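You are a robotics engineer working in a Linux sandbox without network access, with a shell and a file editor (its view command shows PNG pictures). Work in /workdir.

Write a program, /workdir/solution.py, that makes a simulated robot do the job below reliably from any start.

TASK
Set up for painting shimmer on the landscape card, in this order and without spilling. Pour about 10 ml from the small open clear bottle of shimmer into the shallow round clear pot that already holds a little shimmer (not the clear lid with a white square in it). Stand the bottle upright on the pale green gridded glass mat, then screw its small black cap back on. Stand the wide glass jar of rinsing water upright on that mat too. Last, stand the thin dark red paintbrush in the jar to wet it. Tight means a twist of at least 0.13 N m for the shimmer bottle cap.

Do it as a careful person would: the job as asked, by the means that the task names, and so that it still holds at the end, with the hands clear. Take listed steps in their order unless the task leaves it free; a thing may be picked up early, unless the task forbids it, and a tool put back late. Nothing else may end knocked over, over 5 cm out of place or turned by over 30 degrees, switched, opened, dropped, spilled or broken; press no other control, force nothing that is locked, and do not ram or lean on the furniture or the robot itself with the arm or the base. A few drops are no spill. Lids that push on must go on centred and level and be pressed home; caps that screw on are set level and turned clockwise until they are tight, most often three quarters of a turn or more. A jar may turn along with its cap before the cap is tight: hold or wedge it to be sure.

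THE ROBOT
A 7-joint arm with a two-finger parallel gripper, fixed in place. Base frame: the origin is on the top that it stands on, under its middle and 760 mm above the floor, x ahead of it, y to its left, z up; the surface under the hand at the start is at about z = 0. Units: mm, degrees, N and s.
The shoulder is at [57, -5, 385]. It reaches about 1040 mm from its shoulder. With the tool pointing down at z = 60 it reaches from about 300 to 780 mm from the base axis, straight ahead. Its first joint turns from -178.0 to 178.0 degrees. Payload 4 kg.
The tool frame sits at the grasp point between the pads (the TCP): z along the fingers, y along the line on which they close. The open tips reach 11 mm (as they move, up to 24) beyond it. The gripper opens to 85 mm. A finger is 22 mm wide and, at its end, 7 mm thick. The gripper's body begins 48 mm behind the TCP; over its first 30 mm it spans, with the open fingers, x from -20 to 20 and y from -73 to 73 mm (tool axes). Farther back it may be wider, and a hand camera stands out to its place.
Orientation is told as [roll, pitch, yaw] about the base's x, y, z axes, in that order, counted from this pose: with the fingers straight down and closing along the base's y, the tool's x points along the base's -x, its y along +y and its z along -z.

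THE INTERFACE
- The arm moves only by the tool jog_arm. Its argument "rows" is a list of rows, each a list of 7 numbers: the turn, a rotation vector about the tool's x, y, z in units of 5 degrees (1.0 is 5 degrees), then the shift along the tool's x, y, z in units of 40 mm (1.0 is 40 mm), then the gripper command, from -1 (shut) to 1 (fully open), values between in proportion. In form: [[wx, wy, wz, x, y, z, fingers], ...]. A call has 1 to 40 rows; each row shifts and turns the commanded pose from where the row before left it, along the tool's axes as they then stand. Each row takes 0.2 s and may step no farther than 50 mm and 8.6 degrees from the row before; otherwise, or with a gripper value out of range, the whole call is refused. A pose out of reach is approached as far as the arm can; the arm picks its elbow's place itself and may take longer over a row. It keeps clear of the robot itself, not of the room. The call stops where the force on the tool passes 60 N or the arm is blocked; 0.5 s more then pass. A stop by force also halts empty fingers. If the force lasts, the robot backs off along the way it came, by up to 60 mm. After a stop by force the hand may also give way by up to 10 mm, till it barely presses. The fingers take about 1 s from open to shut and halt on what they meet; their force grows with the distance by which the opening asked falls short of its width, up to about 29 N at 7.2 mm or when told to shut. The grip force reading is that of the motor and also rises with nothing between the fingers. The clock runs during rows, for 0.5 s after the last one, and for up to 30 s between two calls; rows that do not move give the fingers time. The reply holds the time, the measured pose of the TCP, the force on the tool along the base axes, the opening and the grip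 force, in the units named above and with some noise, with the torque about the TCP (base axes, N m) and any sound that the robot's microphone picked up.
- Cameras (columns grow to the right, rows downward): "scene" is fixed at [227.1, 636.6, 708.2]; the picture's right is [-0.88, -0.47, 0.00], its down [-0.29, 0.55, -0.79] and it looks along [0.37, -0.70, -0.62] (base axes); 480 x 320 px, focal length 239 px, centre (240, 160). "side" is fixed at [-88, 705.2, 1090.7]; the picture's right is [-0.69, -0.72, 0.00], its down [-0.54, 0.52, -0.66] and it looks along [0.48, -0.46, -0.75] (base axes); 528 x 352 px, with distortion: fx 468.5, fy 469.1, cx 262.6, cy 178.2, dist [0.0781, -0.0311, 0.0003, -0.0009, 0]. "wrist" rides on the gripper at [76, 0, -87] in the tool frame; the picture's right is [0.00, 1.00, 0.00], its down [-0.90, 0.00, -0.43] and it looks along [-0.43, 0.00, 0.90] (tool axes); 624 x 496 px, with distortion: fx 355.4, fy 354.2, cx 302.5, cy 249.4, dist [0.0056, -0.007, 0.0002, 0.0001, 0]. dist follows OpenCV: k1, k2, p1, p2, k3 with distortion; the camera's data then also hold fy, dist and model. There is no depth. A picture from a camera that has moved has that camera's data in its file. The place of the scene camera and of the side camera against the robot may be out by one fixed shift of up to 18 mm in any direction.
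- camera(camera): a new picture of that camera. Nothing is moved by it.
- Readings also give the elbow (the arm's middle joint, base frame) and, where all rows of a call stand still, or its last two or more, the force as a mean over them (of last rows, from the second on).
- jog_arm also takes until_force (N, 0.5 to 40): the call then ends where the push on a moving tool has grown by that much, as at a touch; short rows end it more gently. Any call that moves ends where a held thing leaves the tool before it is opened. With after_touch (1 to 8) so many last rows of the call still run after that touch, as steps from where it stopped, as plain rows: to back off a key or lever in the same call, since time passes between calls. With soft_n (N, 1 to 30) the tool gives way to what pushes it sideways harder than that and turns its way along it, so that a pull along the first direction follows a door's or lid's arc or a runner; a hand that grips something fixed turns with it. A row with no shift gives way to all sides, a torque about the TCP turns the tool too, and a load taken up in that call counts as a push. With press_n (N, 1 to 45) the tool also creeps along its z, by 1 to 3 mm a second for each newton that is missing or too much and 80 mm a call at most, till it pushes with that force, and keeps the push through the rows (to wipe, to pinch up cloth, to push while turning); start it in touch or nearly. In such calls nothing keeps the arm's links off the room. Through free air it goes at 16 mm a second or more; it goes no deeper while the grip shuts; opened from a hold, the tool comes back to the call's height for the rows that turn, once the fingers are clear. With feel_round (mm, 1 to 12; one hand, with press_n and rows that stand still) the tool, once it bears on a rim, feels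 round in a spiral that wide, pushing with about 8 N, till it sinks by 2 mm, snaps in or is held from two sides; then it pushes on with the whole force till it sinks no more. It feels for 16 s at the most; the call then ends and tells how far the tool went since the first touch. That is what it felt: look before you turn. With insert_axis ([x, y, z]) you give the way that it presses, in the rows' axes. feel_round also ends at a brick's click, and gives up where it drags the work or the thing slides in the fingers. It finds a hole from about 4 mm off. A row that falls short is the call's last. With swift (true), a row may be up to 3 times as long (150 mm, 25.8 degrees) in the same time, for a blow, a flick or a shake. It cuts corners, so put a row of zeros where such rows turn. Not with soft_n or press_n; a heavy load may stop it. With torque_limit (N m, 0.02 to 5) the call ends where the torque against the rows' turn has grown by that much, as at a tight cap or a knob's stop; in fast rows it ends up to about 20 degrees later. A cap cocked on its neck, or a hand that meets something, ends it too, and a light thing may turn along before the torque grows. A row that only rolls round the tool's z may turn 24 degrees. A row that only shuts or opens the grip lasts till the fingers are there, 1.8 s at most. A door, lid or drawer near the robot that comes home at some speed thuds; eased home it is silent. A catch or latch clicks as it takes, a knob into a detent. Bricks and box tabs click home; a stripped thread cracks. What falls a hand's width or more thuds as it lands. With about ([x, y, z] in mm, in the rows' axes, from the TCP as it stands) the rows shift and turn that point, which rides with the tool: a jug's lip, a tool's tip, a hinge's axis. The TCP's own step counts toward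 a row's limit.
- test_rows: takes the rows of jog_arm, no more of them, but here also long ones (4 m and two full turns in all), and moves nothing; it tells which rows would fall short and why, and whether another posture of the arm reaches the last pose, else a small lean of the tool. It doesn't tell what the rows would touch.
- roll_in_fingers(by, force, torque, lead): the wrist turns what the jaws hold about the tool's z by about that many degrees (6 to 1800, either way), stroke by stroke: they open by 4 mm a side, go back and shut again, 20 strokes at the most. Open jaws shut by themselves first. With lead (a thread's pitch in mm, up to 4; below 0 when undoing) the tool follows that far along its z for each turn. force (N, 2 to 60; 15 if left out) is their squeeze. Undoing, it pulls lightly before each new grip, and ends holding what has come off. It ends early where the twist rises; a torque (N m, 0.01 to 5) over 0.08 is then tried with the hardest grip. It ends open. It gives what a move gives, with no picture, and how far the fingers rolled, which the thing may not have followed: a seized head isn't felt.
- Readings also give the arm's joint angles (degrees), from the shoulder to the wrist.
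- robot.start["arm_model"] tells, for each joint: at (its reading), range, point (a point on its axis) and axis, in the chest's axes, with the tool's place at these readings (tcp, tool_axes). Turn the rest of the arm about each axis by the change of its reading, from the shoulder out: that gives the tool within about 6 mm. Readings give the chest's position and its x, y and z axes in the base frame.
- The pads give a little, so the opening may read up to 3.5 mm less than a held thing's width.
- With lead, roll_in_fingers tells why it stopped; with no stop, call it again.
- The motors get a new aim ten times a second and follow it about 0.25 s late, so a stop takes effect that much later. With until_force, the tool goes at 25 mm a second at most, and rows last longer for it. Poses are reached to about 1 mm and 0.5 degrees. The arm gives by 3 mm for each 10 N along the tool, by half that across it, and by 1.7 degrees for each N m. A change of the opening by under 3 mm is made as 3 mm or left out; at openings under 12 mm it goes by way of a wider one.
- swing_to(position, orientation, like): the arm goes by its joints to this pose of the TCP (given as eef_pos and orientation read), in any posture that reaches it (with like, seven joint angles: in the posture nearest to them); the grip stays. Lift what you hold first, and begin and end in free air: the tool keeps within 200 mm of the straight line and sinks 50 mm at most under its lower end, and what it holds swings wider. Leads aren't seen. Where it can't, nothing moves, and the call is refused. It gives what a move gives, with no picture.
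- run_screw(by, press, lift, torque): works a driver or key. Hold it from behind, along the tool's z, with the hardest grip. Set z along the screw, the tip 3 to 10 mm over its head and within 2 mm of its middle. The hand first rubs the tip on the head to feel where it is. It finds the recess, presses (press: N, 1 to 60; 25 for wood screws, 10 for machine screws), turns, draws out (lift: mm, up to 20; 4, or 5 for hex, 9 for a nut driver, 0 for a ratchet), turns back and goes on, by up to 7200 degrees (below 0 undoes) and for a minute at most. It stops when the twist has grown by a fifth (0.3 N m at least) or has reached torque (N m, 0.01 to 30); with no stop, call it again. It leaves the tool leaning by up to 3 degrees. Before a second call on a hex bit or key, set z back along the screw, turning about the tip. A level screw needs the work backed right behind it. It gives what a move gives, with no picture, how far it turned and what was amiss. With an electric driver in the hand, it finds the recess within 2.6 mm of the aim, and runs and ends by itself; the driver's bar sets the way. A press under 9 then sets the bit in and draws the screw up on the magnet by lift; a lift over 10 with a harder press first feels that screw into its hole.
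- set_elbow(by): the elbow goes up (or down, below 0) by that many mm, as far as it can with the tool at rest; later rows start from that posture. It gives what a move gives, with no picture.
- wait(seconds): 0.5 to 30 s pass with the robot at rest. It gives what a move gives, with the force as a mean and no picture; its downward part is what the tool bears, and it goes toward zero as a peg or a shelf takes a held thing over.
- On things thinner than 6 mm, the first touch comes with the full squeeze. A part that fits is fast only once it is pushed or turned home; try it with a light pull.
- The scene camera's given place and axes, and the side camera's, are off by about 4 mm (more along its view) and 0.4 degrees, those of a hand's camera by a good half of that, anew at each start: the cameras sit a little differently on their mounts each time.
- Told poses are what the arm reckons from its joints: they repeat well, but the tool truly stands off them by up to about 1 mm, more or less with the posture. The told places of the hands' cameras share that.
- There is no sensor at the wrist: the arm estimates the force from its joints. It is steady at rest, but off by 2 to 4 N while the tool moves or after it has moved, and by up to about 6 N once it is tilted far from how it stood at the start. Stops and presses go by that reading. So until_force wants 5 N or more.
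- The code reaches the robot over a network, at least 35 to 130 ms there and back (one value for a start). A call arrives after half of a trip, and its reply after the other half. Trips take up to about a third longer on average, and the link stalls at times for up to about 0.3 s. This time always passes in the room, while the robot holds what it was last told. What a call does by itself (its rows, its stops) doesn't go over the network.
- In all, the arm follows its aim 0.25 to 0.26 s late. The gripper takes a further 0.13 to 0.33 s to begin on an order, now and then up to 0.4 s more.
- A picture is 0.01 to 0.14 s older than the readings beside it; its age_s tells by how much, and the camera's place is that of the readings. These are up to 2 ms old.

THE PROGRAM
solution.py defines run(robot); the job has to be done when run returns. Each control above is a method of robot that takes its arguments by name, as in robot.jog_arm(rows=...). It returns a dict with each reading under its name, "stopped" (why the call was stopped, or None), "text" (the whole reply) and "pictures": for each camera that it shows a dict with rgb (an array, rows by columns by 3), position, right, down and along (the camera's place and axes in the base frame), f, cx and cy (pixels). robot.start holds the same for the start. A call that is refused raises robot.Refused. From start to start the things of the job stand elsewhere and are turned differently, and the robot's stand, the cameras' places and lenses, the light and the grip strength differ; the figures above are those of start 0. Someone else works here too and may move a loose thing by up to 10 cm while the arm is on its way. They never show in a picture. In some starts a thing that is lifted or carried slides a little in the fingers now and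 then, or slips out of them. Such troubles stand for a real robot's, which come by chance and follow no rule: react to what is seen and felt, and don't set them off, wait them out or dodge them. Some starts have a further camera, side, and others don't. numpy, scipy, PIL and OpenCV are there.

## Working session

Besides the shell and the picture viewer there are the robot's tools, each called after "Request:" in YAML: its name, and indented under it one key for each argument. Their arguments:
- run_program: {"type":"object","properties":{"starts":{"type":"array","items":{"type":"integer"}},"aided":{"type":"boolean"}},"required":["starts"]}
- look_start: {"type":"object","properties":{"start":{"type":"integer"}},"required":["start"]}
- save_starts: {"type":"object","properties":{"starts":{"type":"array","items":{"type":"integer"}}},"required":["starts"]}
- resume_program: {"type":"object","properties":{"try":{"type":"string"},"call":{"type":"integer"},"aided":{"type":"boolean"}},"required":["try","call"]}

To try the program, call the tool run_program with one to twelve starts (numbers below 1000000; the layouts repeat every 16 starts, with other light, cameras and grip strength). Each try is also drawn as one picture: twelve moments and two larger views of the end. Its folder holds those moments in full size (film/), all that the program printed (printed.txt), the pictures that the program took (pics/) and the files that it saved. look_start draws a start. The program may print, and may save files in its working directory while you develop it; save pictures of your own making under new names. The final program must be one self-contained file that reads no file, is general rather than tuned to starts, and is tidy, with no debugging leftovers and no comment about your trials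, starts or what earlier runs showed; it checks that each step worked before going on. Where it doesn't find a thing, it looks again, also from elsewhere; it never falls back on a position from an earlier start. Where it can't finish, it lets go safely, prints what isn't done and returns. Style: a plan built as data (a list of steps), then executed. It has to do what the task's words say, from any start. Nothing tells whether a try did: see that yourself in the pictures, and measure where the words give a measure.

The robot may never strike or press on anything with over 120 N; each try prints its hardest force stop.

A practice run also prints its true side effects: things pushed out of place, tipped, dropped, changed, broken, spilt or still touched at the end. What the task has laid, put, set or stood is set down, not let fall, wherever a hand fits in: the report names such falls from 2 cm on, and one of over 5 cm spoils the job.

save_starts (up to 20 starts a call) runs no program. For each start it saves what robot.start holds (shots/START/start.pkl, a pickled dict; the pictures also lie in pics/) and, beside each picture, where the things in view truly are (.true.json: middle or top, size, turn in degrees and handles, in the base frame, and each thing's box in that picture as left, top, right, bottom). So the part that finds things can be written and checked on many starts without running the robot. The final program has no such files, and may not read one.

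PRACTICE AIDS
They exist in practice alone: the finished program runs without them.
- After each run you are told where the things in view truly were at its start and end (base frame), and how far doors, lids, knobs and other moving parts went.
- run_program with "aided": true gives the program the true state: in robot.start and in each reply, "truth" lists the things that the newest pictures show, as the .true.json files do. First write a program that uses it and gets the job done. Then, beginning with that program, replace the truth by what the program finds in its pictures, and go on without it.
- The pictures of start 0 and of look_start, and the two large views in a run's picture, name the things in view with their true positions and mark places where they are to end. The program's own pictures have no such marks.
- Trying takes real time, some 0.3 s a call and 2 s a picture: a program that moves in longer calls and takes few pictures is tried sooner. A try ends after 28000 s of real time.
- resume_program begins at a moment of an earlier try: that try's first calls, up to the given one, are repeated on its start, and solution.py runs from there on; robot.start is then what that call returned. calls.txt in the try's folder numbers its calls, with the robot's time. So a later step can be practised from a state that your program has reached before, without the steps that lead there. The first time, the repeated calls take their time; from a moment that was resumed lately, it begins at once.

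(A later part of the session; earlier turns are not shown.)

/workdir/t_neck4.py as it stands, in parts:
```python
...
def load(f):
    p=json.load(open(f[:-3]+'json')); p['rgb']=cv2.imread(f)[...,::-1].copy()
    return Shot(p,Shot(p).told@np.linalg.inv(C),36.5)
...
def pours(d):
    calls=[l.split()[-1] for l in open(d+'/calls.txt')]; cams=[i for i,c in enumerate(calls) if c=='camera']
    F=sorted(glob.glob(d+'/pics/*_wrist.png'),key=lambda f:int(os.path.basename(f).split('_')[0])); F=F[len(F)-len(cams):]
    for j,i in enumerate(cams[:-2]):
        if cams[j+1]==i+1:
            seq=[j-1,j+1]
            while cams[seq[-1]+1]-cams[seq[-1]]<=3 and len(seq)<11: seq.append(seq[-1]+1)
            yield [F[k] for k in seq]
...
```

View /workdir/runs/059_start400068/film.png

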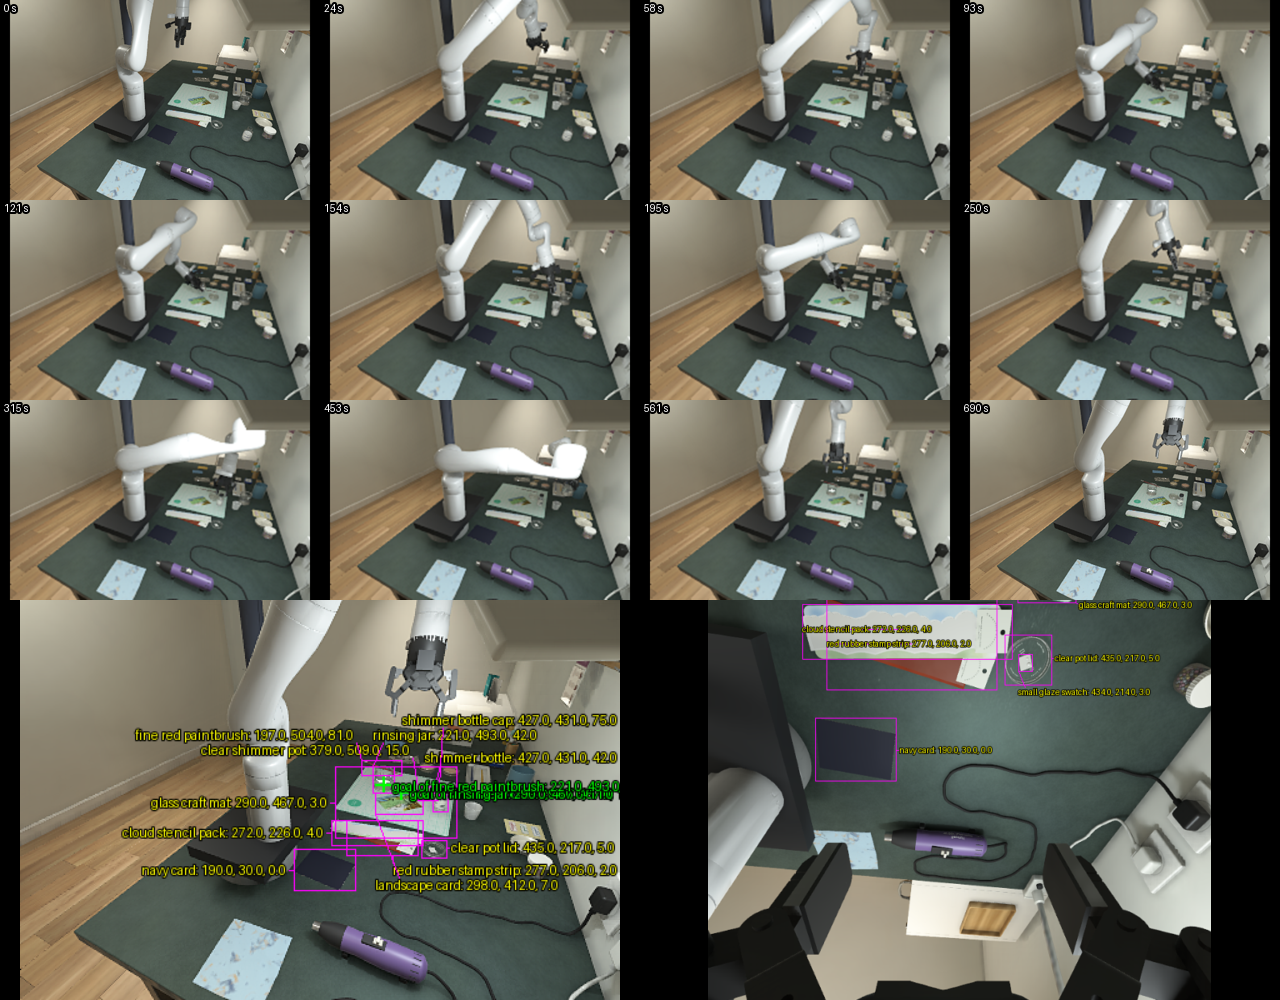

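```bash
cd /workdir && ls runs/059_start400068 && tail -130 runs/059_start400068/calls.txt | cut -c1-150; ls runs/059_start400068/pics | grep png | tail -70 | tr '\n' ' '
```

```text
calls.txt
film
film.png
pics
printed.txt
solution.py
323 479.0 s camera
324 482.4 s jog_arm
325 491.3 s swing_to
326 491.4 s test_rows
327 493.9 s jog_arm
328 494.0 s camera
329 495.8 s jog_arm
330 496.8 s jog_arm
331 498.5 s jog_arm
332 499.9 s jog_arm
333 500.9 s jog_arm
334 502.7 s jog_arm
335 503.2 s test_rows
336 503.5 s test_rows
337 504.8 s jog_arm
338 510.4 s jog_arm
339 511.2 s jog_arm
340 511.2 s camera
341 515.0 s jog_arm
342 517.2 s jog_arm
343 519.8 s jog_arm
344 521.0 s jog_arm
345 522.1 s jog_arm
346 523.9 s jog_arm
347 525.7 s jog_arm
348 525.8 s test_rows
349 529.3 s jog_arm
350 529.4 s camera
351 530.8 s jog_arm
352 538.6 s swing_to
353 538.7 s test_rows
354 540.8 s jog_arm
355 540.9 s camera
356 541.2 s test_rows
357 543.1 s jog_arm
358 543.2 s camera
359 543.5 s test_rows
360 545.1 s jog_arm
361 545.1 s camera
362 545.2 s test_rows
363 549.8 s jog_arm
364 549.9 s camera
365 552.1 s jog_arm
366 560.6 s swing_to
367 560.7 s test_rows
368 562.8 s jog_arm
369 562.9 s camera
370 563.0 s test_rows
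371 567.4 s jog_arm
372 567.4 s camera
373 568.8 s jog_arm
374 579.5 s swing_to
375 579.7 s test_rows
376 581.7 s jog_arm
377 581.7 s camera
378 582.4 s test_rows
379 588.0 s jog_arm
380 588.1 s camera
381 588.4 s test_rows
382 590.3 s jog_arm
383 590.4 s camera
384 590.5 s test_rows
385 594.3 s jog_arm
386 594.3 s camera
387 596.0 s jog_arm
388 607.0 s swing_to
389 607.1 s test_rows
390 608.9 s jog_arm
391 608.9 s camera
392 609.0 s test_rows
393 611.6 s jog_arm
394 611.6 s camera
395 611.7 s test_rows
396 613.9 s jog_arm
397 614.0 s camera
398 614.1 s test_rows
399 616.2 s jog_arm
400 616.3 s camera
401 618.7 s jog_arm
402 624.5 s swing_to
403 624.6 s test_rows
404 626.0 s jog_arm
405 626.1 s camera
406 626.2 s test_rows
407 628.4 s jog_arm
408 628.5 s camera
409 628.6 s test_rows
410 633.4 s jog_arm
411 633.4 s camera
412 633.5 s test_rows
413 635.7 s jog_arm
414 635.8 s camera
415 635.9 s test_rows
416 638.0 s jog_arm
417 638.1 s camera
418 639.0 s test_rows
419 641.5 s jog_arm
420 641.6 s camera
421 641.7 s test_rows
422 645.5 s jog_arm
423 645.6 s camera
424 647.5 s jog_arm
425 658.3 s swing_to
426 658.4 s test_rows
427 660.2 s jog_arm
428 660.3 s camera
429 660.4 s test_rows
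430 663.1 s jog_arm
431 663.1 s camera
432 663.2 s test_rows
433 665.4 s jog_arm
434 665.5 s camera
435 665.6 s test_rows
436 667.8 s jog_arm
437 667.8 s camera
438 670.6 s jog_arm
439 675.8 s swing_to
440 675.9 s test_rows
441 677.3 s jog_arm
442 677.3 s camera
443 677.5 s test_rows
444 682.3 s jog_arm
445 682.3 s camera
446 682.4 s test_rows
447 684.8 s jog_arm
448 684.8 s camera
449 684.9 s test_rows
450 687.1 s jog_arm
451 687.2 s camera
452 689.5 s wait
199_wrist.png 202_wrist.png 204_wrist.png 206_wrist.png 208_wrist.png 210_wrist.png 212_wrist.png 215_wrist.png 217_wrist.png 219_wrist.png 224_wrist.png 226_wrist.png 228_wrist.png 230_wrist.png 232_wrist.png 234_wrist.png 236_wrist.png 238_wrist.png 241_wrist.png 251_wrist.png 256_wrist.png 260_wrist.png 265_wrist.png 276_wrist.png 280_wrist.png 284_wrist.png 290_wrist.png 300_wrist.png 315_wrist.png 317_wrist.png 326_wrist.png 329_wrist.png 333_wrist.png 336_wrist.png 342_wrist.png 357_wrist.png 361_wrist.png 364_wrist.png 369_wrist.png 382_wrist.png 393_wrist.png 398_wrist.png 401_wrist.png 404_wrist.png 407_wrist.png 413_wrist.png 416_wrist.png 421_wrist.png 424_wrist.png 428_wrist.png 431_wrist.png 436_wrist.png 439_wrist.png 442_wrist.png 445_wrist.png 451_wrist.png 454_wrist.png 457_wrist.png 460_wrist.png 463_wrist.png 466_wrist.png 469_wrist.png 475_wrist.png 478_wrist.png 481_wrist.png 484_wrist.png 489_wrist.png 492_wrist.png 495_wrist.png 498_wrist.png 
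```

```bash
cd /workdir && cat src/e_spot.py
```

```text
# ---------------------------------------------------------------- telling the things in pictures
#
# The desk and the mat are both green, and the things of the job are not. An edge of a round thing is
# (radius, height, from, to, sign): an arc on either hand, in degrees from the side that faces the camera
# (90 is the outline's flank), across which the picture gets greener outwards (sign 1) or inwards (-1).


def flanks(radius, low, high):
    return [(radius, z, 88, 88, 1) for z in np.arange(low, high, 2.5)]


@dataclass
class Looks:
    """How a round thing shows in pictures; `least` is the weakest match that counts as a find.

    `face` is the inner radius, outer radius and height of a ring whose tone is the desk's plus `tone`, give or take `spread`.
    """
    edges: tuple
    face: tuple
    tone: tuple
    spread: tuple
    least: float


BOTTLE = Looks(((18.3, 0, 0, 85, 1), (18.6, 42, 95, 130, 1), *flanks(18.8, 2, 45)),
               (0, 10, 24), (0.9, -0.15, -0.03), (0.7, 0.06, 0.09), 0.62)
CAP = Looks(((13.2, 13, 90, 180, 1), (13.0, 4, 0, 90, 1)), (0, 8, 14), (-0.25, -0.16, -0.07), (0.5, 0.07, 0.08), 0.55)
POT = Looks(((33.0, 3, 0, 90, 1), (31.6, 16, 90, 180, 1)), (24, 31, 10), (0.7, -0.12, 0.02), (0.5, 0.035, 0.04), 0.45)
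JAR = Looks(((32.8, 72, 90, 180, 1), (33.6, 66, 0, 90, 1), (29.3, 71, 0, 180, -1), (34.7, 2, 0, 85, 1)),
            (0, 20, 35), (0.35, -0.09, -0.02), (1.5, 0.1, 0.1), 0.38)


def contour(edges, eye):
    """Points on the edges as seen from an eye in the thing's frame, and the directions in which they get greener.

    Points of the left and the right side alternate.
    """
    points, normals = [], []
    for radius, z, first, last, sign in edges:
        flank = np.degrees(np.arccos(min(1.0, radius / np.hypot(*eye[:2]))))
        first, last = np.interp([first, last], [0, 90, 180], [0, flank, 180])
        count = 1 + int(radius * np.radians(last - first) / 2.5)
        arc = first + (last - first) * (np.arange(count) + 0.5) / count
        outward = along(heading_of(eye) + np.outer(arc, [1, -1]).ravel())
        points.append(radius * outward + z * UP)
        normals.append(sign * outward)
    return np.concatenate(points), np.concatenate(normals)


def edge_steps(shot, edges, pose, shifts, width):
    """How clearly a picture shows each edge point (about 1 at best) for each shift of the pose, and which are in view."""
    points, normals = contour(edges, placed(np.linalg.inv(pose), shot.eye))
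    image = blurred(shot.tones, max(0.7, 0.5 * width * shot.focal[0] / np.linalg.norm(shot.eye - pose[:3, 3])))
    (inner, _), (outer, seen) = (shot.sample(placed(pose, points + side * width * normals) + shifts[:, None], image)
                                 for side in (-1, 1))
    brighter, greener, _ = np.moveaxis(outer - inner, 2, 0)
    on_mat = pose[2, 3] > MAT_TOP / 2
    step = greener / 0.04 + np.maximum(brighter, 0) / 0.25 if on_mat else greener / 0.07
    return seen * (np.tanh(step) + 0.25 * np.tanh(np.abs(brighter) / 0.3)), seen


def fit_edges(shots, edges, pose, axes, reach):
    """The pose, shifted along two axes by up to `reach`, that suits the pictures best; and how well both sides do."""
    shots = [shot for shot in shots if shot.sample(placed(pose, contour(edges, np.ones(3) * 99)[0])[None])[1].mean() > 0.2]
    if not shots:
        return pose, 0.0
    for half, cell, width in ((reach, 1.5, 1.6), (2.0, 0.25, 0.8)):
        shifts = lattice((0, 0), half, cell)[..., :2].reshape(-1, 2) @ axes
        steps, seen = (np.hstack(parts) for parts in zip(*(edge_steps(shot, edges, pose, shifts, width) for shot in shots)))
        pose = shifted(pose, shifts[(steps.sum(1) / (seen.sum(1) + 10)).argmax()])
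    total, count = 0.0, 0
    for shot in shots:
        steps, seen = (part.reshape(-1, 2) for part in edge_steps(shot, edges, pose, np.zeros((1, 3)), 1.6))
        total, count = total + steps[seen.all(1)].sum(0).min(), count + seen.all(1).sum()
    return pose, total / max(count, 0.5 * len(steps))


def arc_map(shots, edges, grid, cell):
    """How nearly the pictures show the arcs of a round thing that stands at each point of a grid."""
    total, weight = np.zeros((2, *grid.shape[:2]), np.float32)
    arcs = [edge for edge in edges if edge[3] > edge[2]]
    for shot, (radius, z, first, last, sign) in itertools.product(shots, arcs):
        green, seen = shot.sample(grid + z * UP, blurred(shot.tones[..., 1], 1.0))
        slope = sign * np.dstack(np.gradient(blurred(green, 0.8))[::-1])
        slope *= seen[..., None] / (np.linalg.norm(slope, axis=2, keepdims=True) + 0.012)
        facing = np.degrees(np.arccos(np.clip((unit(slope + 1e-9) * unit((shot.eye - grid)[..., :2] + 1e-9)).sum(2), -1, 1)))
        slope[(facing < first - 10) | (facing > last + 10)] = 0
        offsets = lattice((0, 0), radius + cell, cell)[..., :2] + 1e-9
        ring = np.maximum(1 - np.abs(np.linalg.norm(offsets, axis=2) - radius) / cell, 0)
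        total += sum(cv2.filter2D(slope[..., k], -1, ring * unit(offsets)[..., k]) for k in (0, 1))
        weight += cv2.filter2D(seen.astype(np.float32), -1, ring) * (last - first) / 180
    whole = sum(radius * (last - first) for radius, _, first, last, _ in arcs) * np.pi / 90 / cell
    return total / (weight + 0.5 * whole)


def tone_map(shots, looks, desk_tone, grid, cell):
    """How nearly the best picture shows the tone of a thing that stands at each point of a grid: 0 to 1."""
    inner, outer, z = looks.face
    radii = apart(lattice((0, 0), outer, cell), (0, 0))
    likeness, face = np.zeros(grid.shape[:2]), ((radii >= inner) & (radii <= outer)).astype(np.float32)
    for shot in shots:
        tones, seen = shot.sample(grid + z * UP, blurred(shot.tones, 1.0))
        count = cv2.filter2D(seen.astype(np.float32), -1, face)
        tones = cv2.filter2D(tones * seen[..., None], -1, face) / np.maximum(count, 1)[..., None]
        unlike = (((tones - desk_tone - looks.tone) / looks.spread) ** 2).sum(2)
        likeness = np.maximum(likeness, np.exp(-unlike / 2) * (count > face.sum() / 2))
    return likeness


def find_round(shots, looks, desk, around, reach):
    """The foot of a thing with these looks within reach of a point, or None."""
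    cell = 3.0
    grid = lattice(around, reach + 45, cell, MAT_TOP / 2)
    likeness = tone_map(shots, looks, desk.desk_tone, grid, cell)
    score = arc_map(shots, looks.edges, grid, cell) * likeness * (apart(grid, around) < reach)
    peaks = (score == ndimage.maximum_filter(score, 7)) & (score > 0.03)
    best, found = looks.least * np.interp(reach, [8, 30, 130], [0.7, 0.85, 1.0]), None
    for _, place, like in sorted(zip(-score[peaks], grid[peaks].tolist(), likeness[peaks]))[:6]:
        pose, match = fit_edges(shots, looks.edges, frame(at_height(place, desk.mat.floor(place))), np.eye(3)[:2], 6)
        DEBUG.append((match, like, pose[:3, 3]))
        if match * like > best:
            best, found = match * like, pose[:3, 3]
    return found


DEBUG = []
RED_LENGTH, RED_MIDDLE = 142.0, 18.0
BOTTLE_RADIUS, BOTTLE_HEIGHT, BORE, LABEL_LINE = 18.5, 74.0, 17.2, 40.5


def find_brush(shots, desk, around, reach, z):
    """The middle of the dark red brush, lying at this height, and its heading from the bristles; or None."""
    cell = max(0.6, reach / 350)
    grid = lattice(around, reach + 110, cell, z)
    total, count = np.zeros((*grid.shape[:2], 4), np.float32), np.zeros((*grid.shape[:2], 1), np.float32)
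    for shot in shots:
        tones, seen = shot.sample(grid)
        ridge = cv2.morphologyEx(blurred(tones[..., 1], 0.6 / cell), cv2.MORPH_BLACKHAT, disc(7 / cell))
        total += seen[..., None] * np.dstack([ridge, tones - desk.desk_tone])
        count += seen[..., None]
    ridge, _, green, yellow = np.moveaxis(total / np.maximum(count, 1), 2, 0)
    parts, _ = ndimage.label((ridge > 0.14) & (green < -0.25) & (yellow < 0.15), np.ones((3, 3)))
    for label, box in enumerate(ndimage.find_objects(parts), 1):
        inside = parts[box] == label
        if inside.sum() * cell ** 2 < 250:
            continue
        points, strength = grid[box][inside], ridge[box][inside]
        centre = np.average(points, 0, strength)
        axes = np.linalg.svd((points - centre) * strength[:, None], full_matrices=False)[2]
        run, across = ((points - centre) @ axes[:2].T).T
        middle = centre + (run.max() + run.min()) / 2 * axes[0]
        if abs(np.ptp(run) - RED_LENGTH) < 10 and across.std() < 2.6 and apart(middle, around) < reach + RED_MIDDLE:
            ends = [ferrule_contrast(shots, middle + side * np.ptp(run) / 2 * axes[0], side * axes[0]) for side in (-1, 1)]
            DEBUG.append((np.ptp(run), across.std(), *ends, centre))
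            handle = axes[0] * (1 if ends[0] > ends[1] else -1)
            return middle - RED_MIDDLE * handle, heading_of(handle)
    return None


def ferrule_contrast(shots, end, onward):
    """How clearly a grey ferrule and then dark bristles go on from an end of the red handle."""
    contrast = 0.0
    for first, last, tone, scale in ((3, 20, 1, 0.04), (25, 30, 0, 0.3)):
        line = end + np.arange(first, last, 0.5)[:, None] * onward
        strip = line + np.array([-4.5, -1.0, 0.0, 1.0, 4.5])[:, None, None] * np.cross(UP, onward)
        cuts = [tones[:, seen.all(0), tone] for tones, seen in (shot.sample(strip) for shot in shots)]
        dips = [np.minimum(cut[0], cut[4]) - cut[1:4].mean(0) for cut in cuts]
        contrast += np.tanh(np.median(np.concatenate([*dips, [0.0]])) / scale)
    return contrast


def liquid_level(shots, foot):
    """The height of the shimmer in the standing bottle, or None.

    It is read where the pale surface meets the far wall, against the dark line round the top of the label.
    """
    heights, total = np.arange(8.0, 52.0, 0.1), 0.0
    for shot in shots:
        def wall(radius, zs):
            ring = radius * along(heading_of(foot - shot.eye) + np.linspace(-60, 60, 40))
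            return shot.sample(foot + zs[:, None, None] * UP + ring, blurred(shot.tones, 0.7))[0]

        offsets = np.arange(-6.0, 6.0, 0.1)
        label = wall(-BOTTLE_RADIUS, LABEL_LINE + offsets)[..., 0]
        line = np.tanh((ndimage.grey_closing(label, (35, 1)) - label) / 0.25).mean(1) * np.exp(-offsets ** 2 / 18)
        tones = wall(BORE, heights + offsets[line.argmax()])
        tones[..., 0] = np.minimum(tones[..., 0], np.median(tones[:150, 10:30, 0]) + 0.15)
        brighter, greener, _ = np.moveaxis(20 * ndimage.gaussian_filter1d(tones, 8, 0, order=1), 2, 0)
        total += (np.tanh(np.maximum(-brighter, 0) / 0.25) + np.tanh(np.maximum(greener, 0) / 0.06) / 2).mean(1) / len(shots)
    peaks = (total == ndimage.maximum_filter1d(total, 41)) & (total > max(0.35, 0.7 * total.max()))
    if not peaks.any():
        return None
    near = np.abs(heights - heights[peaks][0]) < 2.5
    return np.average(heights, weights=near * np.maximum(total - 0.7 * total[peaks][0], 0))


def neck_moved(before, after, grasp):
    """How much better a shift of the held bottle's mouth against the hand explains two pictures than no shift does."""
    slides = np.stack(np.meshgrid(np.arange(-12.0, 12.1, 0.5), 0.0, np.arange(-28.0, 12.1)), -1).reshape(-1, 3)
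    mouth = np.arange(6.5, 12.0, 0.15)[:, None, None] * along(np.linspace(60, 300, 30)) + BOTTLE_HEIGHT * UP

    def edges(shot, slides):
        points = placed(shot.tool @ grasp, mouth.reshape(-1, 3) + slides[:, None])
        tones, _ = shot.sample(points, blurred(shot.tones[..., 0], 0.8))
        steps = np.tanh(np.abs(np.gradient(tones.reshape(len(slides), *mouth.shape[:2]), axis=1)) / 0.03)
        return unit((steps - steps.mean(1, keepdims=True)).reshape(len(slides), -1) + 1e-9)

    likeness = edges(after, slides) @ edges(before, np.zeros((1, 3)))[0]
    slight = (np.abs(slides) <= [1.5, 0.0, 2.0]).all(1)
    DEBUG.append((slides[likeness.argmax()], likeness[slight].max(), likeness[~slight].max()))
    return likeness[~slight].max() - likeness[slight].max()


def cap_slide(shot, pose):
    """By how much the held cap seems to lie beyond this pose along its x, going by its dark lower edge."""
    slides = np.arange(-9.0, 9.0, 0.1)
    points, normals = contour([(12.6, 0.8, 0, 60, 1)], placed(np.linalg.inv(pose), shot.eye))
    inner, outer = (shot.sample(placed(pose, points + slides[:, None, None] * [1, 0, 0] + side * normals),
                                blurred(shot.tones[..., 0], 1.0))[0] for side in (-0.4, 0.4))
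    return slides[np.minimum(outer - inner, 1.0).mean(1).argmax()]


def label_turn(before, after, foot):
    """By how many degrees the bottle's label has followed the camera clockwise between two pictures."""
    def strip(shot, offset):
        bearings = heading_of(shot.eye - foot) + offset + np.arange(-40.0, 41.0)
        tones = shot.sample(foot + np.arange(10.0, 42.0)[:, None, None] * UP + BOTTLE_RADIUS * along(bearings))[0][..., 0]
        tones = np.tanh((blurred(tones, 2) - blurred(tones, 8)) / 0.1)
        return unit((tones - tones.mean(1, keepdims=True)).ravel())

    swing = wrap(heading_of(before.eye - foot) - heading_of(after.eye - foot))
    return max(np.arange(-6.0, swing + 6), key=lambda t: strip(before, (t - swing) / 2) @ strip(after, (swing - t) / 2))


def leans_in_jar(shots, desk, foot):
    """Whether all pictures show the red handle leaning out over the rim of the jar at this foot."""
    headings, leans = map(np.ravel, np.meshgrid(np.arange(0.0, 360.0, 3.0), np.radians(np.arange(24.0, 46.0, 2.0))))
    ways = along(headings) * np.sin(leans)[:, None] + UP * np.cos(leans)[:, None]
    lines = (foot + 29 * along(headings) + 75 * UP)[:, None] + np.arange(0.0, 70.0, 2.0)[:, None] * ways[:, None]
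    red = [shot.sample(lines, cv2.erode(blurred(shot.tones[..., 1], 1.0), disc(3)))[0] < desk.desk_tone[1] - 0.3
           for shot in shots]
    DEBUG.append(np.mean(red, 2).min(0).max())
    return np.mean(red, 2).min(0).max() > 0.7
```

```bash
cd /workdir && ls runs/059_start400068/pics | grep png | tail -42 | head -16 | tr '\n' ' '; python - <<'E'
import cv2, numpy as np, json, glob
d='runs/059_start400068/pics/'
names=[361,364,369,382,393,398,401,404,407]
ims=[]
for n in names:
    im=cv2.imread(d+f'{n:03d}_wrist.png')
    cv2.putText(im,str(n),(5,25),0,0.8,(0,255,255),2)
    ims.append(im)
cv2.imwrite('tmp/m.png',np.vstack([np.hstack(ims[i:i+3]) for i in (0,3,6)]))
print(json.load(open(d+'393_wrist.json')))
E
```

```text
315_wrist.png 317_wrist.png 326_wrist.png 329_wrist.png 333_wrist.png 336_wrist.png 342_wrist.png 357_wrist.png 361_wrist.png 364_wrist.png 369_wrist.png 382_wrist.png 393_wrist.png 398_wrist.png 401_wrist.png 404_wrist.png {'position': [307.0, 310.9, 299.9], 'right': [-0.9108, -0.4127, -0.0018], 'down': [-0.2624, 0.5758, 0.7743], 'along': [-0.3185, 0.7058, -0.6327], 'f': 355.4, 'cx': 302.5, 'cy': 249.4, 'fy': 354.2, 'dist': [0.0056, -0.007, 0.0002, 0.0001, 0], 'model': 'radial', 'age_s': 0.034}
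```

View /workdir/tmp/m.png

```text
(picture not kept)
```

```bash
cd /workdir && cat src/f_job.py
```

```text
# ---------------------------------------------------------------- handling

STANDOFF = 85.0
LIFTS, LEAST_LIFT, DROOP = (14.0, 36.0, 55.0, 90.0, 130.0), 20.0, 10.0
STRAY = 130.0


def side_grips(thing, base, height, leans, short=0.0):
    """Leaning grips round an upright thing, from the robot's side first; a lean below 0 has the camera underneath.

    A grip is a heading and a pose in the thing's frame.
    """
    outward = heading_of(thing.foot - base)
    choices = sorted(itertools.product(range(-120, 121, 10), enumerate(leans)), key=lambda c: abs(c[0]) + 25 * c[1][0])
    return [(outward + swing, backed(hand_pose(height * UP, 180.0 * (lean < 0), lean), short))
            for swing, (_, lean) in choices]


def cap_grips(cap, base):
    """Grips from above; the last ones lean inwards, for a cap close to the robot."""
    outward, point = heading_of(cap.foot - base), (fingertip(2 * cap.radius) + 2.5) * UP
    return ([(outward + swing, hand_pose(point, 0.0)) for swing in (0, 180, 60, -60, 120, -120)]
            + [(outward + swing, hand_pose(point + 0.12 * abs(lean) * UP, 0.0, lean))
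               for swing, lean in ((180, 8), (0, -8), (180, 15), (0, -15))])


def brush_grips(brush, base):
    """Grips from above on the handle; the last ones lean inwards, for a brush close to the robot."""
    sideways = along(heading_of(brush.foot - base) + 90 - brush.heading)
    return [(brush.heading, frame([reach - brush.length / 2, 0, 0], turn(lean * sideways))
             @ hand_pose((fingertip(20) - brush.radius + 3) * UP, 0.0))
            for lean in (0, 5, 9) for reach in (118, 130, 108)]


class Bench:
    """The robot at the desk: it looks for things, takes them up and sets them down.

    A goal is a list of poses that a held thing is to go through. `grasp` is the held thing's pose in the tool frame.
    """

    def __init__(self, robot):
        self.robot, self.arm = robot, Arm(robot)
        self.bottle = Round("shimmer bottle", BOTTLE_RADIUS, BOTTLE_HEIGHT, BOTTLE, 16.0, ((51.5, 18.5), (61.5, 9.2)))
        self.cap = Round("cap", 13.0, 14.0, CAP)
        self.pot = Round("shimmer pot", 33.0, 19.0, POT)
        self.jar = Round("rinsing jar", 35.0, 74.0, JAR, 34.0)
        self.brush = Brush("red paintbrush", 2.5, 178.0)
        self.handle = Round("space that the brush's handle takes up over the jar", 95.0, 150.0)
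        self.things = [self.bottle, self.cap, self.pot, self.jar, self.brush]
        self.pilot = Pilot(self.arm, [*self.things, self.handle])
        self.mount, self.desk, self.missed = np.eye(4), None, []
        self.held, self.grasp, self.opening, self.slides = None, None, 85.0, 0

    # Looking

    def shoot(self):
        shot = Shot(self.robot.camera(camera="wrist")["pictures"]["wrist"], self.arm.pose, self.arm.gap)
        shot.camera = shot.told @ self.mount
        return shot

    def views(self, sights):
        """Pictures along those of the lines of sight (target, azimuth, slant, distance) that the hand can take."""
        return [self.shoot() for sight in sights if self.pilot.visit(viewing_poses(*sight))]

    def sweep(self, mat, offset=0.0):
        """Pictures of the mat and of the desk all round it."""
        bearing = self.pilot.bearing + offset
        over = [(mat.centre, bearing + swing, slant, distance)
                for swing, slant, distance in ((-110, 20, 400), (0, 15, 300), (110, 20, 400))]
        around = [(mat.centre + 380 * along(azimuth), azimuth, 28, 480) for azimuth in bearing + np.arange(135, -181, -45)]
        return self.views(over + [sight for sight in around if apart(sight[0], self.arm.chain.foot) > 200])

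    def survey(self):
        """Finds the mat and the things of the job, and maps what else stands on the desk."""
        base = self.arm.chain.foot
        pictures = self.robot.start["pictures"]
        shots = [Shot(picture) for name, picture in pictures.items() if name != "wrist"]
        if "wrist" in pictures and self.arm.reading is self.robot.start:
            shots.append(Shot(pictures["wrist"], self.arm.pose, self.arm.gap))
        mat = find_mat(shots, base, 900) or find_mat(
            self.views([(base + 520 * along(bearing), bearing, 15, 520) for bearing in (0, 35, 70, -35)]), base, 900)
        if mat:
            self.arm.chain.lane = at_height(mat.centre - base, 0.0)
            shots = self.sweep(mat)
            self.mount = camera_mount(shots)
            for shot in shots:
                shot.camera = shot.told @ self.mount
            mat = find_mat(shots, mat.centre, 400)
        if not mat:
            raise Setback("the mat is not in sight")
        self.desk = Desk(shots, mat, base)
        for thing in self.things:
            self.spot(thing, shots, mat.centre, 600)
        self.chart(shots)
        self.pilot.desk = self.desk

    def chart(self, shots):
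        things = [thing for thing in self.things if thing.foot is not None]
        for shot in shots:
            self.desk.add(shot, things)
        self.desk.carve(things)

    def spot(self, thing, shots, around, reach):
        """Tells whether pictures show a thing within reach of a point, and notes where."""
        if isinstance(thing, Round):
            found = find_round(shots, thing.looks, self.desk, around, reach)
            if found is not None:
                thing.foot = found
        else:
            found = find_brush(shots, self.desk, around, reach, self.desk.mat.floor(around) + thing.radius)
            if found is not None:
                thing.foot, thing.heading = at_height(found[0], self.desk.mat.floor(found[0])), found[1]
        return found is not None

    def close_views(self, thing, distances=(250, 330)):
        """Two slanting pictures of a tall thing, or a steep one of a low thing, from where the arm gets to easily."""
        target, mat = thing.foot + thing.radius * UP, self.desk.mat
        inward = heading_of(thing.foot - mat.centre) if mat.inside(thing.foot) < -20 else self.pilot.bearing
        shots, taken = [], []
        for direct, distance in ((True, distances[0]), *((False, distance) for distance in distances)):
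            for swing in (-50, 50, -25, 25, 0, -90, 90):
                if len(shots) <= thing.tall and all(abs(swing - other) > 40 for other in taken):
                    if self.pilot.visit(viewing_poses(target, inward + swing, 38 if thing.tall else 18, distance), direct):
                        shots.append(self.shoot())
                        taken.append(swing)
        return shots

    def searches(self, thing):
        """Ever wider searches, each as its pictures and the circle that they cover."""
        if thing.foot is not None:
            last, bearing = thing.foot, heading_of(thing.foot - self.desk.base)
            for swings, distance in (((-70, 70), 330), ((-130, 0, 130), 400)):
                yield self.views([(last, bearing + swing, 22, distance) for swing in swings]), last, 2 * STRAY
        for offset in (22, -11):
            yield self.sweep(self.desk.mat, offset), self.desk.mat.centre, 600

    def find(self, thing):
        """Looks closely at a thing, unless that has just been done; searches for it if it is not where it was."""
        searches = self.searches(thing)
        for _ in range(8):
            if thing.shots is None and thing.foot is not None:
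                last, shots = thing.foot, self.close_views(thing)
                if self.spot(thing, shots, last, 30):
                    thing.shots = shots
                    if self.desk.mat.inside(thing.foot) < 0:
                        self.chart(shots)
                elif self.spot(thing, shots, last, STRAY):
                    continue
            if thing.shots is not None:
                return
            if not any(self.spot(thing, *search) for search in searches):
                break
        raise Trouble(f"the {thing.name} is not in sight")

    def miss(self, thing, guess):
        """Breaks off to look for a thing afresh. One that was missed in this very place before is just hard to see there."""
        if not any(other is thing and apart(thing.foot, place) < 3 for other, place in self.missed):
            self.missed.append((thing, thing.foot))
            thing.foot, thing.shots = guess, None
            raise Setback(f"the {thing.name} is not to be seen in its place")

    # Taking hold

    def errands(self, thing, start, grasp, goals, lifts=LIFTS):
        """Ways to carry a thing to each goal that is clear, the lowest first.

        A way is two lists of tool poses: from the lift to above the goal, and those of the goal and a retreat.
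        """
        shell, gap, sag = thing.shell(), 2 * thing.radius, thing.sag
        load = placed(grasp, np.vstack([shell, shell[shell[:, 2] == 0] - sag * UP]))
        lowest = min(placed(start @ grasp, shell), key=lambda point: point[2])
        grounded = shifted(start, (self.desk.mat.floor(lowest) - lowest[2]) * UP)
        first = raised(start, grounded[2, 3] + max(LIFTS[0] + sag, LEAST_LIFT))

        def passable(*stops):
            return self.pilot.passable([first, *route(stops[0], stops, 20)], gap, 2.5 * MARGIN, thing, load)

        def via(corner, above, short):
            """From a corner on to `short` of the goal, and only there up to its height."""
            near = shifted(above, short * along(heading_of(corner[:3, 3] - above[:3, 3])))
            return [corner, shifted(near, (corner[2, 3] - near[2, 3]) * UP), near, above]

        def roomy(goal):
            """Whether the hand has room at a goal; where a tall thing is stood, also to open and draw back."""
            if not thing.tall or (goal[-1] @ grasp)[2, 3] > 2 * MAT_TOP:
                return self.pilot.clearance(route(goal[0], goal), gap, thing).min() >= MARGIN
            path = route(goal[0], [*goal, backed(goal[-1], STANDOFF)], 15)
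            return self.pilot.clearance(path, min(gap + 28, 85), thing).min() >= 2 * MARGIN

        goals = list(itertools.islice(filter(roomy, ([pose @ np.linalg.inv(grasp) for pose in goal] for goal in goals)), 20))
        for lift in lifts if goals else ():
            lifted = shifted(grounded, max(lift + sag, LEAST_LIFT) * UP)
            corners = [lifted] + [shifted(lifted, far * along(h)) for far in (80, 160) for h in range(0, 360, 30)]
            knee = lifted if passable(first, lifted) else first
            corners = [corner for corner in corners if passable(first, knee, corner)]
            for goal in goals:
                above = raised(goal[0], lifted[2, 3])
                corners.sort(key=lambda c: 1.05 * apart(c[:3, 3], start[:3, 3]) + apart(c[:3, 3], above[:3, 3]))
                ways = (via(corner, above, short) for corner in corners for short in (0, 70, 140))
                way = passable(above) and next((way for way in ways if passable(way[1]) and passable(*way)), None)
                if way:
                    yield [knee, *way], [*goal, backed(goal[-1], STANDOFF / 2)]

    def plan_grip(self, thing, grips, opening, goals):
        """The first grip that serves a goal, by preference with room round it and a low carry; and the way to it."""
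        chain = self.arm.chain
        for need, lifts in ((3 * MARGIN, LIFTS[:1]), (MARGIN, LIFTS[:1]), (MARGIN, LIFTS[1:]), (0.0, LIFTS)):
            for thing.heading, grip in grips:
                hand = thing.pose @ grip
                approach = route(backed(hand, STANDOFF), [hand], 12)
                if self.pilot.clearance(approach, opening, thing).min() < need or not len(chain.postures(hand)):
                    continue
                errands = itertools.islice(self.errands(thing, hand, np.linalg.inv(grip), goals(), lifts), 12)
                paths = [np.concatenate([approach[3::3], route(hand, way + goal)]) for way, goal in errands]
                way = paths and self.pilot.way(backed(hand, STANDOFF),
                                               lambda q: np.max([chain.follow(q, path, ROOM)[1] for path in paths], 0))
                if way:
                    return grip, way
        raise Trouble(f"there is no safe grip on the {thing.name}")

    def reach_for(self, thing, grips, opening, goals):
        """Brings the open fingers round a thing, with a last look on the way."""
        self.find(thing)
        grip, way = self.plan_grip(thing, grips(thing, self.desk.base), opening, goals)
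        self.pilot.take(way)
        thing.shots, heading = None, thing.heading
        if not self.spot(thing, [self.shoot()], thing.foot, 8):
            self.miss(thing, thing.foot)
        if abs(wrap(thing.heading - heading)) > 10:
            raise Setback(f"the {thing.name} has been turned")
        self.opening, hand = opening, thing.pose @ grip
        self.arm.grip(opening)
        self.arm.move(backed(hand, 25))
        if self.arm.jog(route(self.arm.aim, [hand], 5), until_force=10):
            raise Setback(f"the fingers met something at the {thing.name}")

    def shut_on(self, thing):
        self.arm.grip(0)
        self.held, self.grasp = thing, np.linalg.inv(self.arm.pose) @ thing.pose
        self.grasp[1, 3] = 0.0
        self.check_hold()

    @property
    def laden(self):
        """Whether the fingers grip something, be it only by its rim."""
        return self.held is not None and self.arm.gap > 1.5 and self.arm.reading["grip_force"] > 4

    @property
    def holding(self):
        return self.laden and -3.5 < self.arm.gap - 2 * self.held.radius < 2

    def check_hold(self):
        if not self.holding:
            raise Setback(f"the {self.held.name} is not firmly in the fingers")

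    def check_slide(self, before, margin):
        """Compares a new picture of the held bottle with an earlier one, and gives it. Each alarm raises the margin."""
        shot = self.shoot()
        moved = neck_moved(before, shot, self.grasp)
        self.note("neck", margin, moved)
        if moved > margin + 0.01 * self.slides:
            self.slides += 1
            raise Setback("the bottle has slid in the fingers")
        return shot

    # Carrying and setting down

    def tool_for(self, pose):
        """The tool pose that puts the held thing at this pose."""
        return pose @ np.linalg.inv(self.grasp)

    def carry(self, goals, watch=True):
        """Carries the held thing to above the start of a goal that the arm can work through; gives that goal.

        A jar that slips falls clear of the fingers, but the bottle would be dragged along, so it goes in short stages.
        """
        start, best = self.arm.pose, (-5.0, None, None)
        for count, (way, goal) in enumerate(self.errands(self.held, start, self.grasp, goals)):
            room = self.arm.chain.follow(self.arm.joints[None], route(start, way + goal), -5)[1][0]
            if room > best[0] and self.arm.manages(way + goal):
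                best = room, way, goal
            if best[0] > 1.5 * ROOM - count:
                break
        _, way, goal = best
        if way is None:
            raise Setback(f"there is no safe way for the {self.held.name}")
        path, stage = route(way[0], way[1:], 12, 4), 3 if self.held is self.bottle else 40
        before = self.shoot() if watch and self.held is self.bottle else None
        for part in (route(self.arm.aim, way[:1], 6), *(path[k:k + stage] for k in range(0, len(path), stage))):
            self.arm.move(*part)
            self.check_hold()
            if before:
                self.check_slide(before, 0.08)
        return [pose @ self.grasp for pose in goal[:-1]]

    def bring(self, goals, target):
        """Carries the held thing to the start of a goal, and makes sure from there that its target has stayed put."""
        goal, last, looks = self.carry(goals()), target.foot, target.looks
        self.arm.move(self.tool_for(goal[0]), step=8)
        shot = self.shoot()
        shot.hide(placed(self.arm.pose @ self.grasp, self.held.shell(1)))
        _, match = fit_edges([shot], looks.edges, frame(last), np.eye(3)[:2], 3)
        self.note("bring", target.name, match)
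        seen = None if match > 0.85 else find_round([shot], looks, self.desk, last, STRAY if match < looks.least else 20)
        if seen is not None and apart(seen, last) > 6:
            self.miss(target, seen)
        elif match < 0.8 * looks.least:
            self.miss(target, last)
        return goal

    def places(self, thing, within, near, nearness):
        """Free spots for a round thing within an area, the best first; `nearness` weighs a short way against room."""
        desk, fits = self.desk, within > thing.radius + 10
        cells = desk.grid[fits] + MAT_TOP * (desk.inside[fits, None] > 0) * UP
        busy = ndimage.binary_closing(ndimage.binary_opening(desk.covered & (desk.inside > 0), disc(2)), disc(4))
        others = [other for other in self.things if other is not thing and other.foot is not None]
        slack = np.min([CELL * ndimage.distance_transform_edt(~busy)[fits],
                        *(other.distance(cells) - 6 for other in others)], 0) - thing.radius
        merit = np.minimum(slack, 30) + np.minimum(within[fits] - thing.radius, 25) - nearness * apart(cells, near)
        merit -= np.maximum(np.abs(apart(cells, desk.base) - 500) - 100, 0) / 4
        for other in others:
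            if other is not self.pot:
                merit -= np.maximum(thing.radius + 105 - apart(cells, other.foot), 0)
        merit[slack < 4] = -np.inf
        while np.isfinite(merit).any():
            best = cells[merit.argmax()]
            merit[apart(cells, best) < 50] = -np.inf
            yield best

    def stands(self, thing, near, nearness=0.04):
        """Goals that stand a thing on the mat, turning it as little as will do. If it is early, the desk comes first."""
        aside = itertools.islice(self.places(thing, self.desk.plain, near, nearness + 0.1), 3 * thing.early)
        for place in (*aside, *itertools.islice(self.places(thing, self.desk.inside, near, nearness), 5)):
            for swing in (0, 40, -40, 90, -90):
                pose = frame(place, turn((thing.heading + swing) * UP))
                yield [shifted(pose, 15 * UP), pose]

    def set_down(self, goals, watch=True):
        """Carries the held thing to a goal, lowers it until it touches, and lets go."""
        thing, pose = self.held, self.carry(goals, watch)[-1]
        if not self.arm.feel(self.tool_for(pose), 14 + DROOP):
            raise Setback(f"the {thing.name} did not meet the surface")
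        self.check_hold()
        self.let_go()

    def let_go(self):
        """Opens the fingers and draws them back, noting where to look for what they held."""
        if self.held is not None:
            place = (self.arm.pose @ self.grasp)[:3, 3]
            self.held.foot, self.held = at_height(place, self.desk.mat.floor(place)), None
        self.arm.grip(self.opening)
        self.arm.jog(route(self.arm.aim, [backed(self.arm.pose, STANDOFF)], 15))
        self.arm.grip(85)
        self.opening = 85.0

    def rests(self, thing):
        """Goals for getting rid of the held thing: back in its place or, for a tall thing, in any nearer one."""
        goals, here = [[shifted(thing.pose, 15 * UP), thing.pose]], self.arm.pose @ self.grasp
        if thing.tall:
            thing.heading = heading_of(here[:3, 0])
            goals += self.stands(thing, here[:3, 3], 0.6)
        return sorted(goals, key=lambda goal: (thing.early and goal[-1][2, 3] > 0, apart(goal[-1][:3, 3], here[:3, 3])))

    def recover(self):
        """Gets the hand empty and clear after a setback, setting down what it still holds.

        The bottle may have slid right down to the surface, so it is carried higher than before.
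        """
        self.arm.wait(1)
        self.arm.aim = self.arm.pose
        if self.holding:
            self.arm.jog(route(self.arm.aim, [shifted(self.arm.aim, 6 * UP)], 3))
            self.grasp = self.grasp @ frame(-DROOP * (self.held is self.bottle) * UP)
            with contextlib.suppress(Setback):
                return self.set_down(self.rests(self.held), watch=False)
        if self.laden:
            self.arm.feel(shifted(self.arm.pose, -self.arm.pose[2, 3] * UP), 0)
        if self.arm.pose[2, 3] < CRUISE - 20 or self.arm.opening < 85:
            self.let_go()
```

```bash
cd /workdir && python - <<'E'
import cv2, numpy as np, json, glob, os
ims=[]
for d in sorted(glob.glob('runs/059_start*')):
    pics=sorted(glob.glob(d+'/pics/*_wrist.png'))
    if d.endswith('400068'):
        p=d+'/pics/382_wrist.png'
    else:
        p=pics[-3]
    im=cv2.imread(p)
    im=cv2.resize(im,None,fx=0.7,fy=0.7,interpolation=cv2.INTER_AREA)
    cv2.putText(im,d[-6:]+' '+os.path.basename(p)[:3],(5,25),0,0.7,(0,255,255),2)
    ims.append(im)
h=min(i.shape[0] for i in ims); w=min(i.shape[1] for i in ims)
ims=[cv2.resize(i,(w,h)) for i in ims]
cv2.imwrite('tmp/m.png',np.vstack([np.hstack(ims[i:i+4]) for i in (0,4,8)]))
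E
cat aided.py; cat tmp/stub.py
```

```text
"development harness: the real program, with logging; truth (if given) is only printed"
from dev import *
import traceback
NAMES={'shimmer bottle':'shimmer bottle','cap':'shimmer bottle cap','shimmer pot':'clear shimmer pot','rinsing jar':'rinsing jar','red paintbrush':'fine red paintbrush'}
class Aided(Job):
    tag='s'
    def shoot(self):
        self.robot.tag=self.tag+':'+sys._getframe(1).f_code.co_name.replace('<listcomp>','view'); shot=super().shoot()
        t=self.held and self.robot.now.get(NAMES[self.held.name])
        if t:
            P=self.arm.pose@self.grasp
            c=placed(P,[0,0,getattr(self.held,'height',0)/2]); print('  HELD',self.held.name,((t['centre']-c)@self.arm.pose[:3,:3]).round(1),t['tilt'],round(np.degrees(np.arccos(min(1,P[2,2]))),1))
        b,c=self.robot.now.get('shimmer bottle'),self.robot.now.get('shimmer bottle cap')
        if b and c and self.tag in('screw_cap',): print('  YAW',b['yaw'],(b['yaw']-c['yaw'])%360)
        return shot
    def note(self,*a): print('  NOTE',*[round(float(x),2) if isinstance(x,float) else x for x in a])
    def find(self,thing):
        old=self.tag; self.tag=old+'/'+thing.name.split()[-1]
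        try: return super().find(thing)
        finally: self.tag=old
    def spot(self,thing,shots,around,reach):
        DEBUG.clear(); ok=super().spot(thing,shots,around,reach); t=self.robot.truth.get(NAMES[thing.name])
        sc=sorted([round(float(d[0]*d[1]),2) for d in DEBUG],reverse=True)[:2] if isinstance(thing,Round) else ''
        print('  SPOT',thing.name.split()[-1],reach,'ok' if ok else 'MISS',sc,(thing.foot-t['centre'])[:2].round(1) if t and thing.foot is not None else '')
        return ok
    def plan_grip(self,thing,*a):
        t0=time.time(); r=super().plan_grip(thing,*a); print('  PLAN',thing.name,round(time.time()-t0),'s'); return r
    def recover(self):
        traceback.print_exc(file=open('trace.txt','a')); dump(self,f'state_setback{self.robot.n}.pkl'); return super().recover()
def dump(J,name):
    r=J.robot; J.robot=J.arm.robot=None
    try: pickle.dump((J.__dict__,r.truth,r.n),open(name,'wb'))
    finally: J.robot=J.arm.robot=r
def restore(path,robot=None,cls=None):
    cls=cls or Aided; d,T,n=pickle.load(open(path,'rb')); J=cls.__new__(cls); J.__dict__.update(d)
    if robot is not None:
        robot.truth={**T,**robot.truth}; robot.n=n; robot.last=J.arm.reading
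    J.robot=J.arm.robot=robot; J.T=T
    return J
class Tee:
    def __init__(s,f): s.f=f; s.keep=[]
    def write(s,x):
        s.f.write(x)
        if x.startswith('Setback'): s.keep.append(x[:110])
    def flush(s): pass
def go(robot,cls=Aided,only=None):
    r=Spy(robot); out=sys.stdout; sys.stdout=tee=Tee(open('log.txt','w',buffering=1)); log=tee.keep
    J=cls(r)
    for label,step,done in PLAN[:only]:
        J.tag={'survey':'s'}.get(step.__name__,step.__name__); t0=time.time()
        try: perform(J,step,done)
        except Exception as e:
            traceback.print_exc(file=open('trace.txt','a')); log.append(f'FAILED {label} #{r.n} {e!r}'); dump(J,'state_failed.pkl'); break
        log.append(f'{step.__name__} #{r.n} {time.time()-t0:.0f}s'); dump(J,f'state_{step.__name__}.pkl')
    print('; '.join(log)); sys.stdout=out; print('; '.join(log))
import sys
sys.path.insert(0,'/workdir')
from aided import *
def run(robot): go(robot)
```

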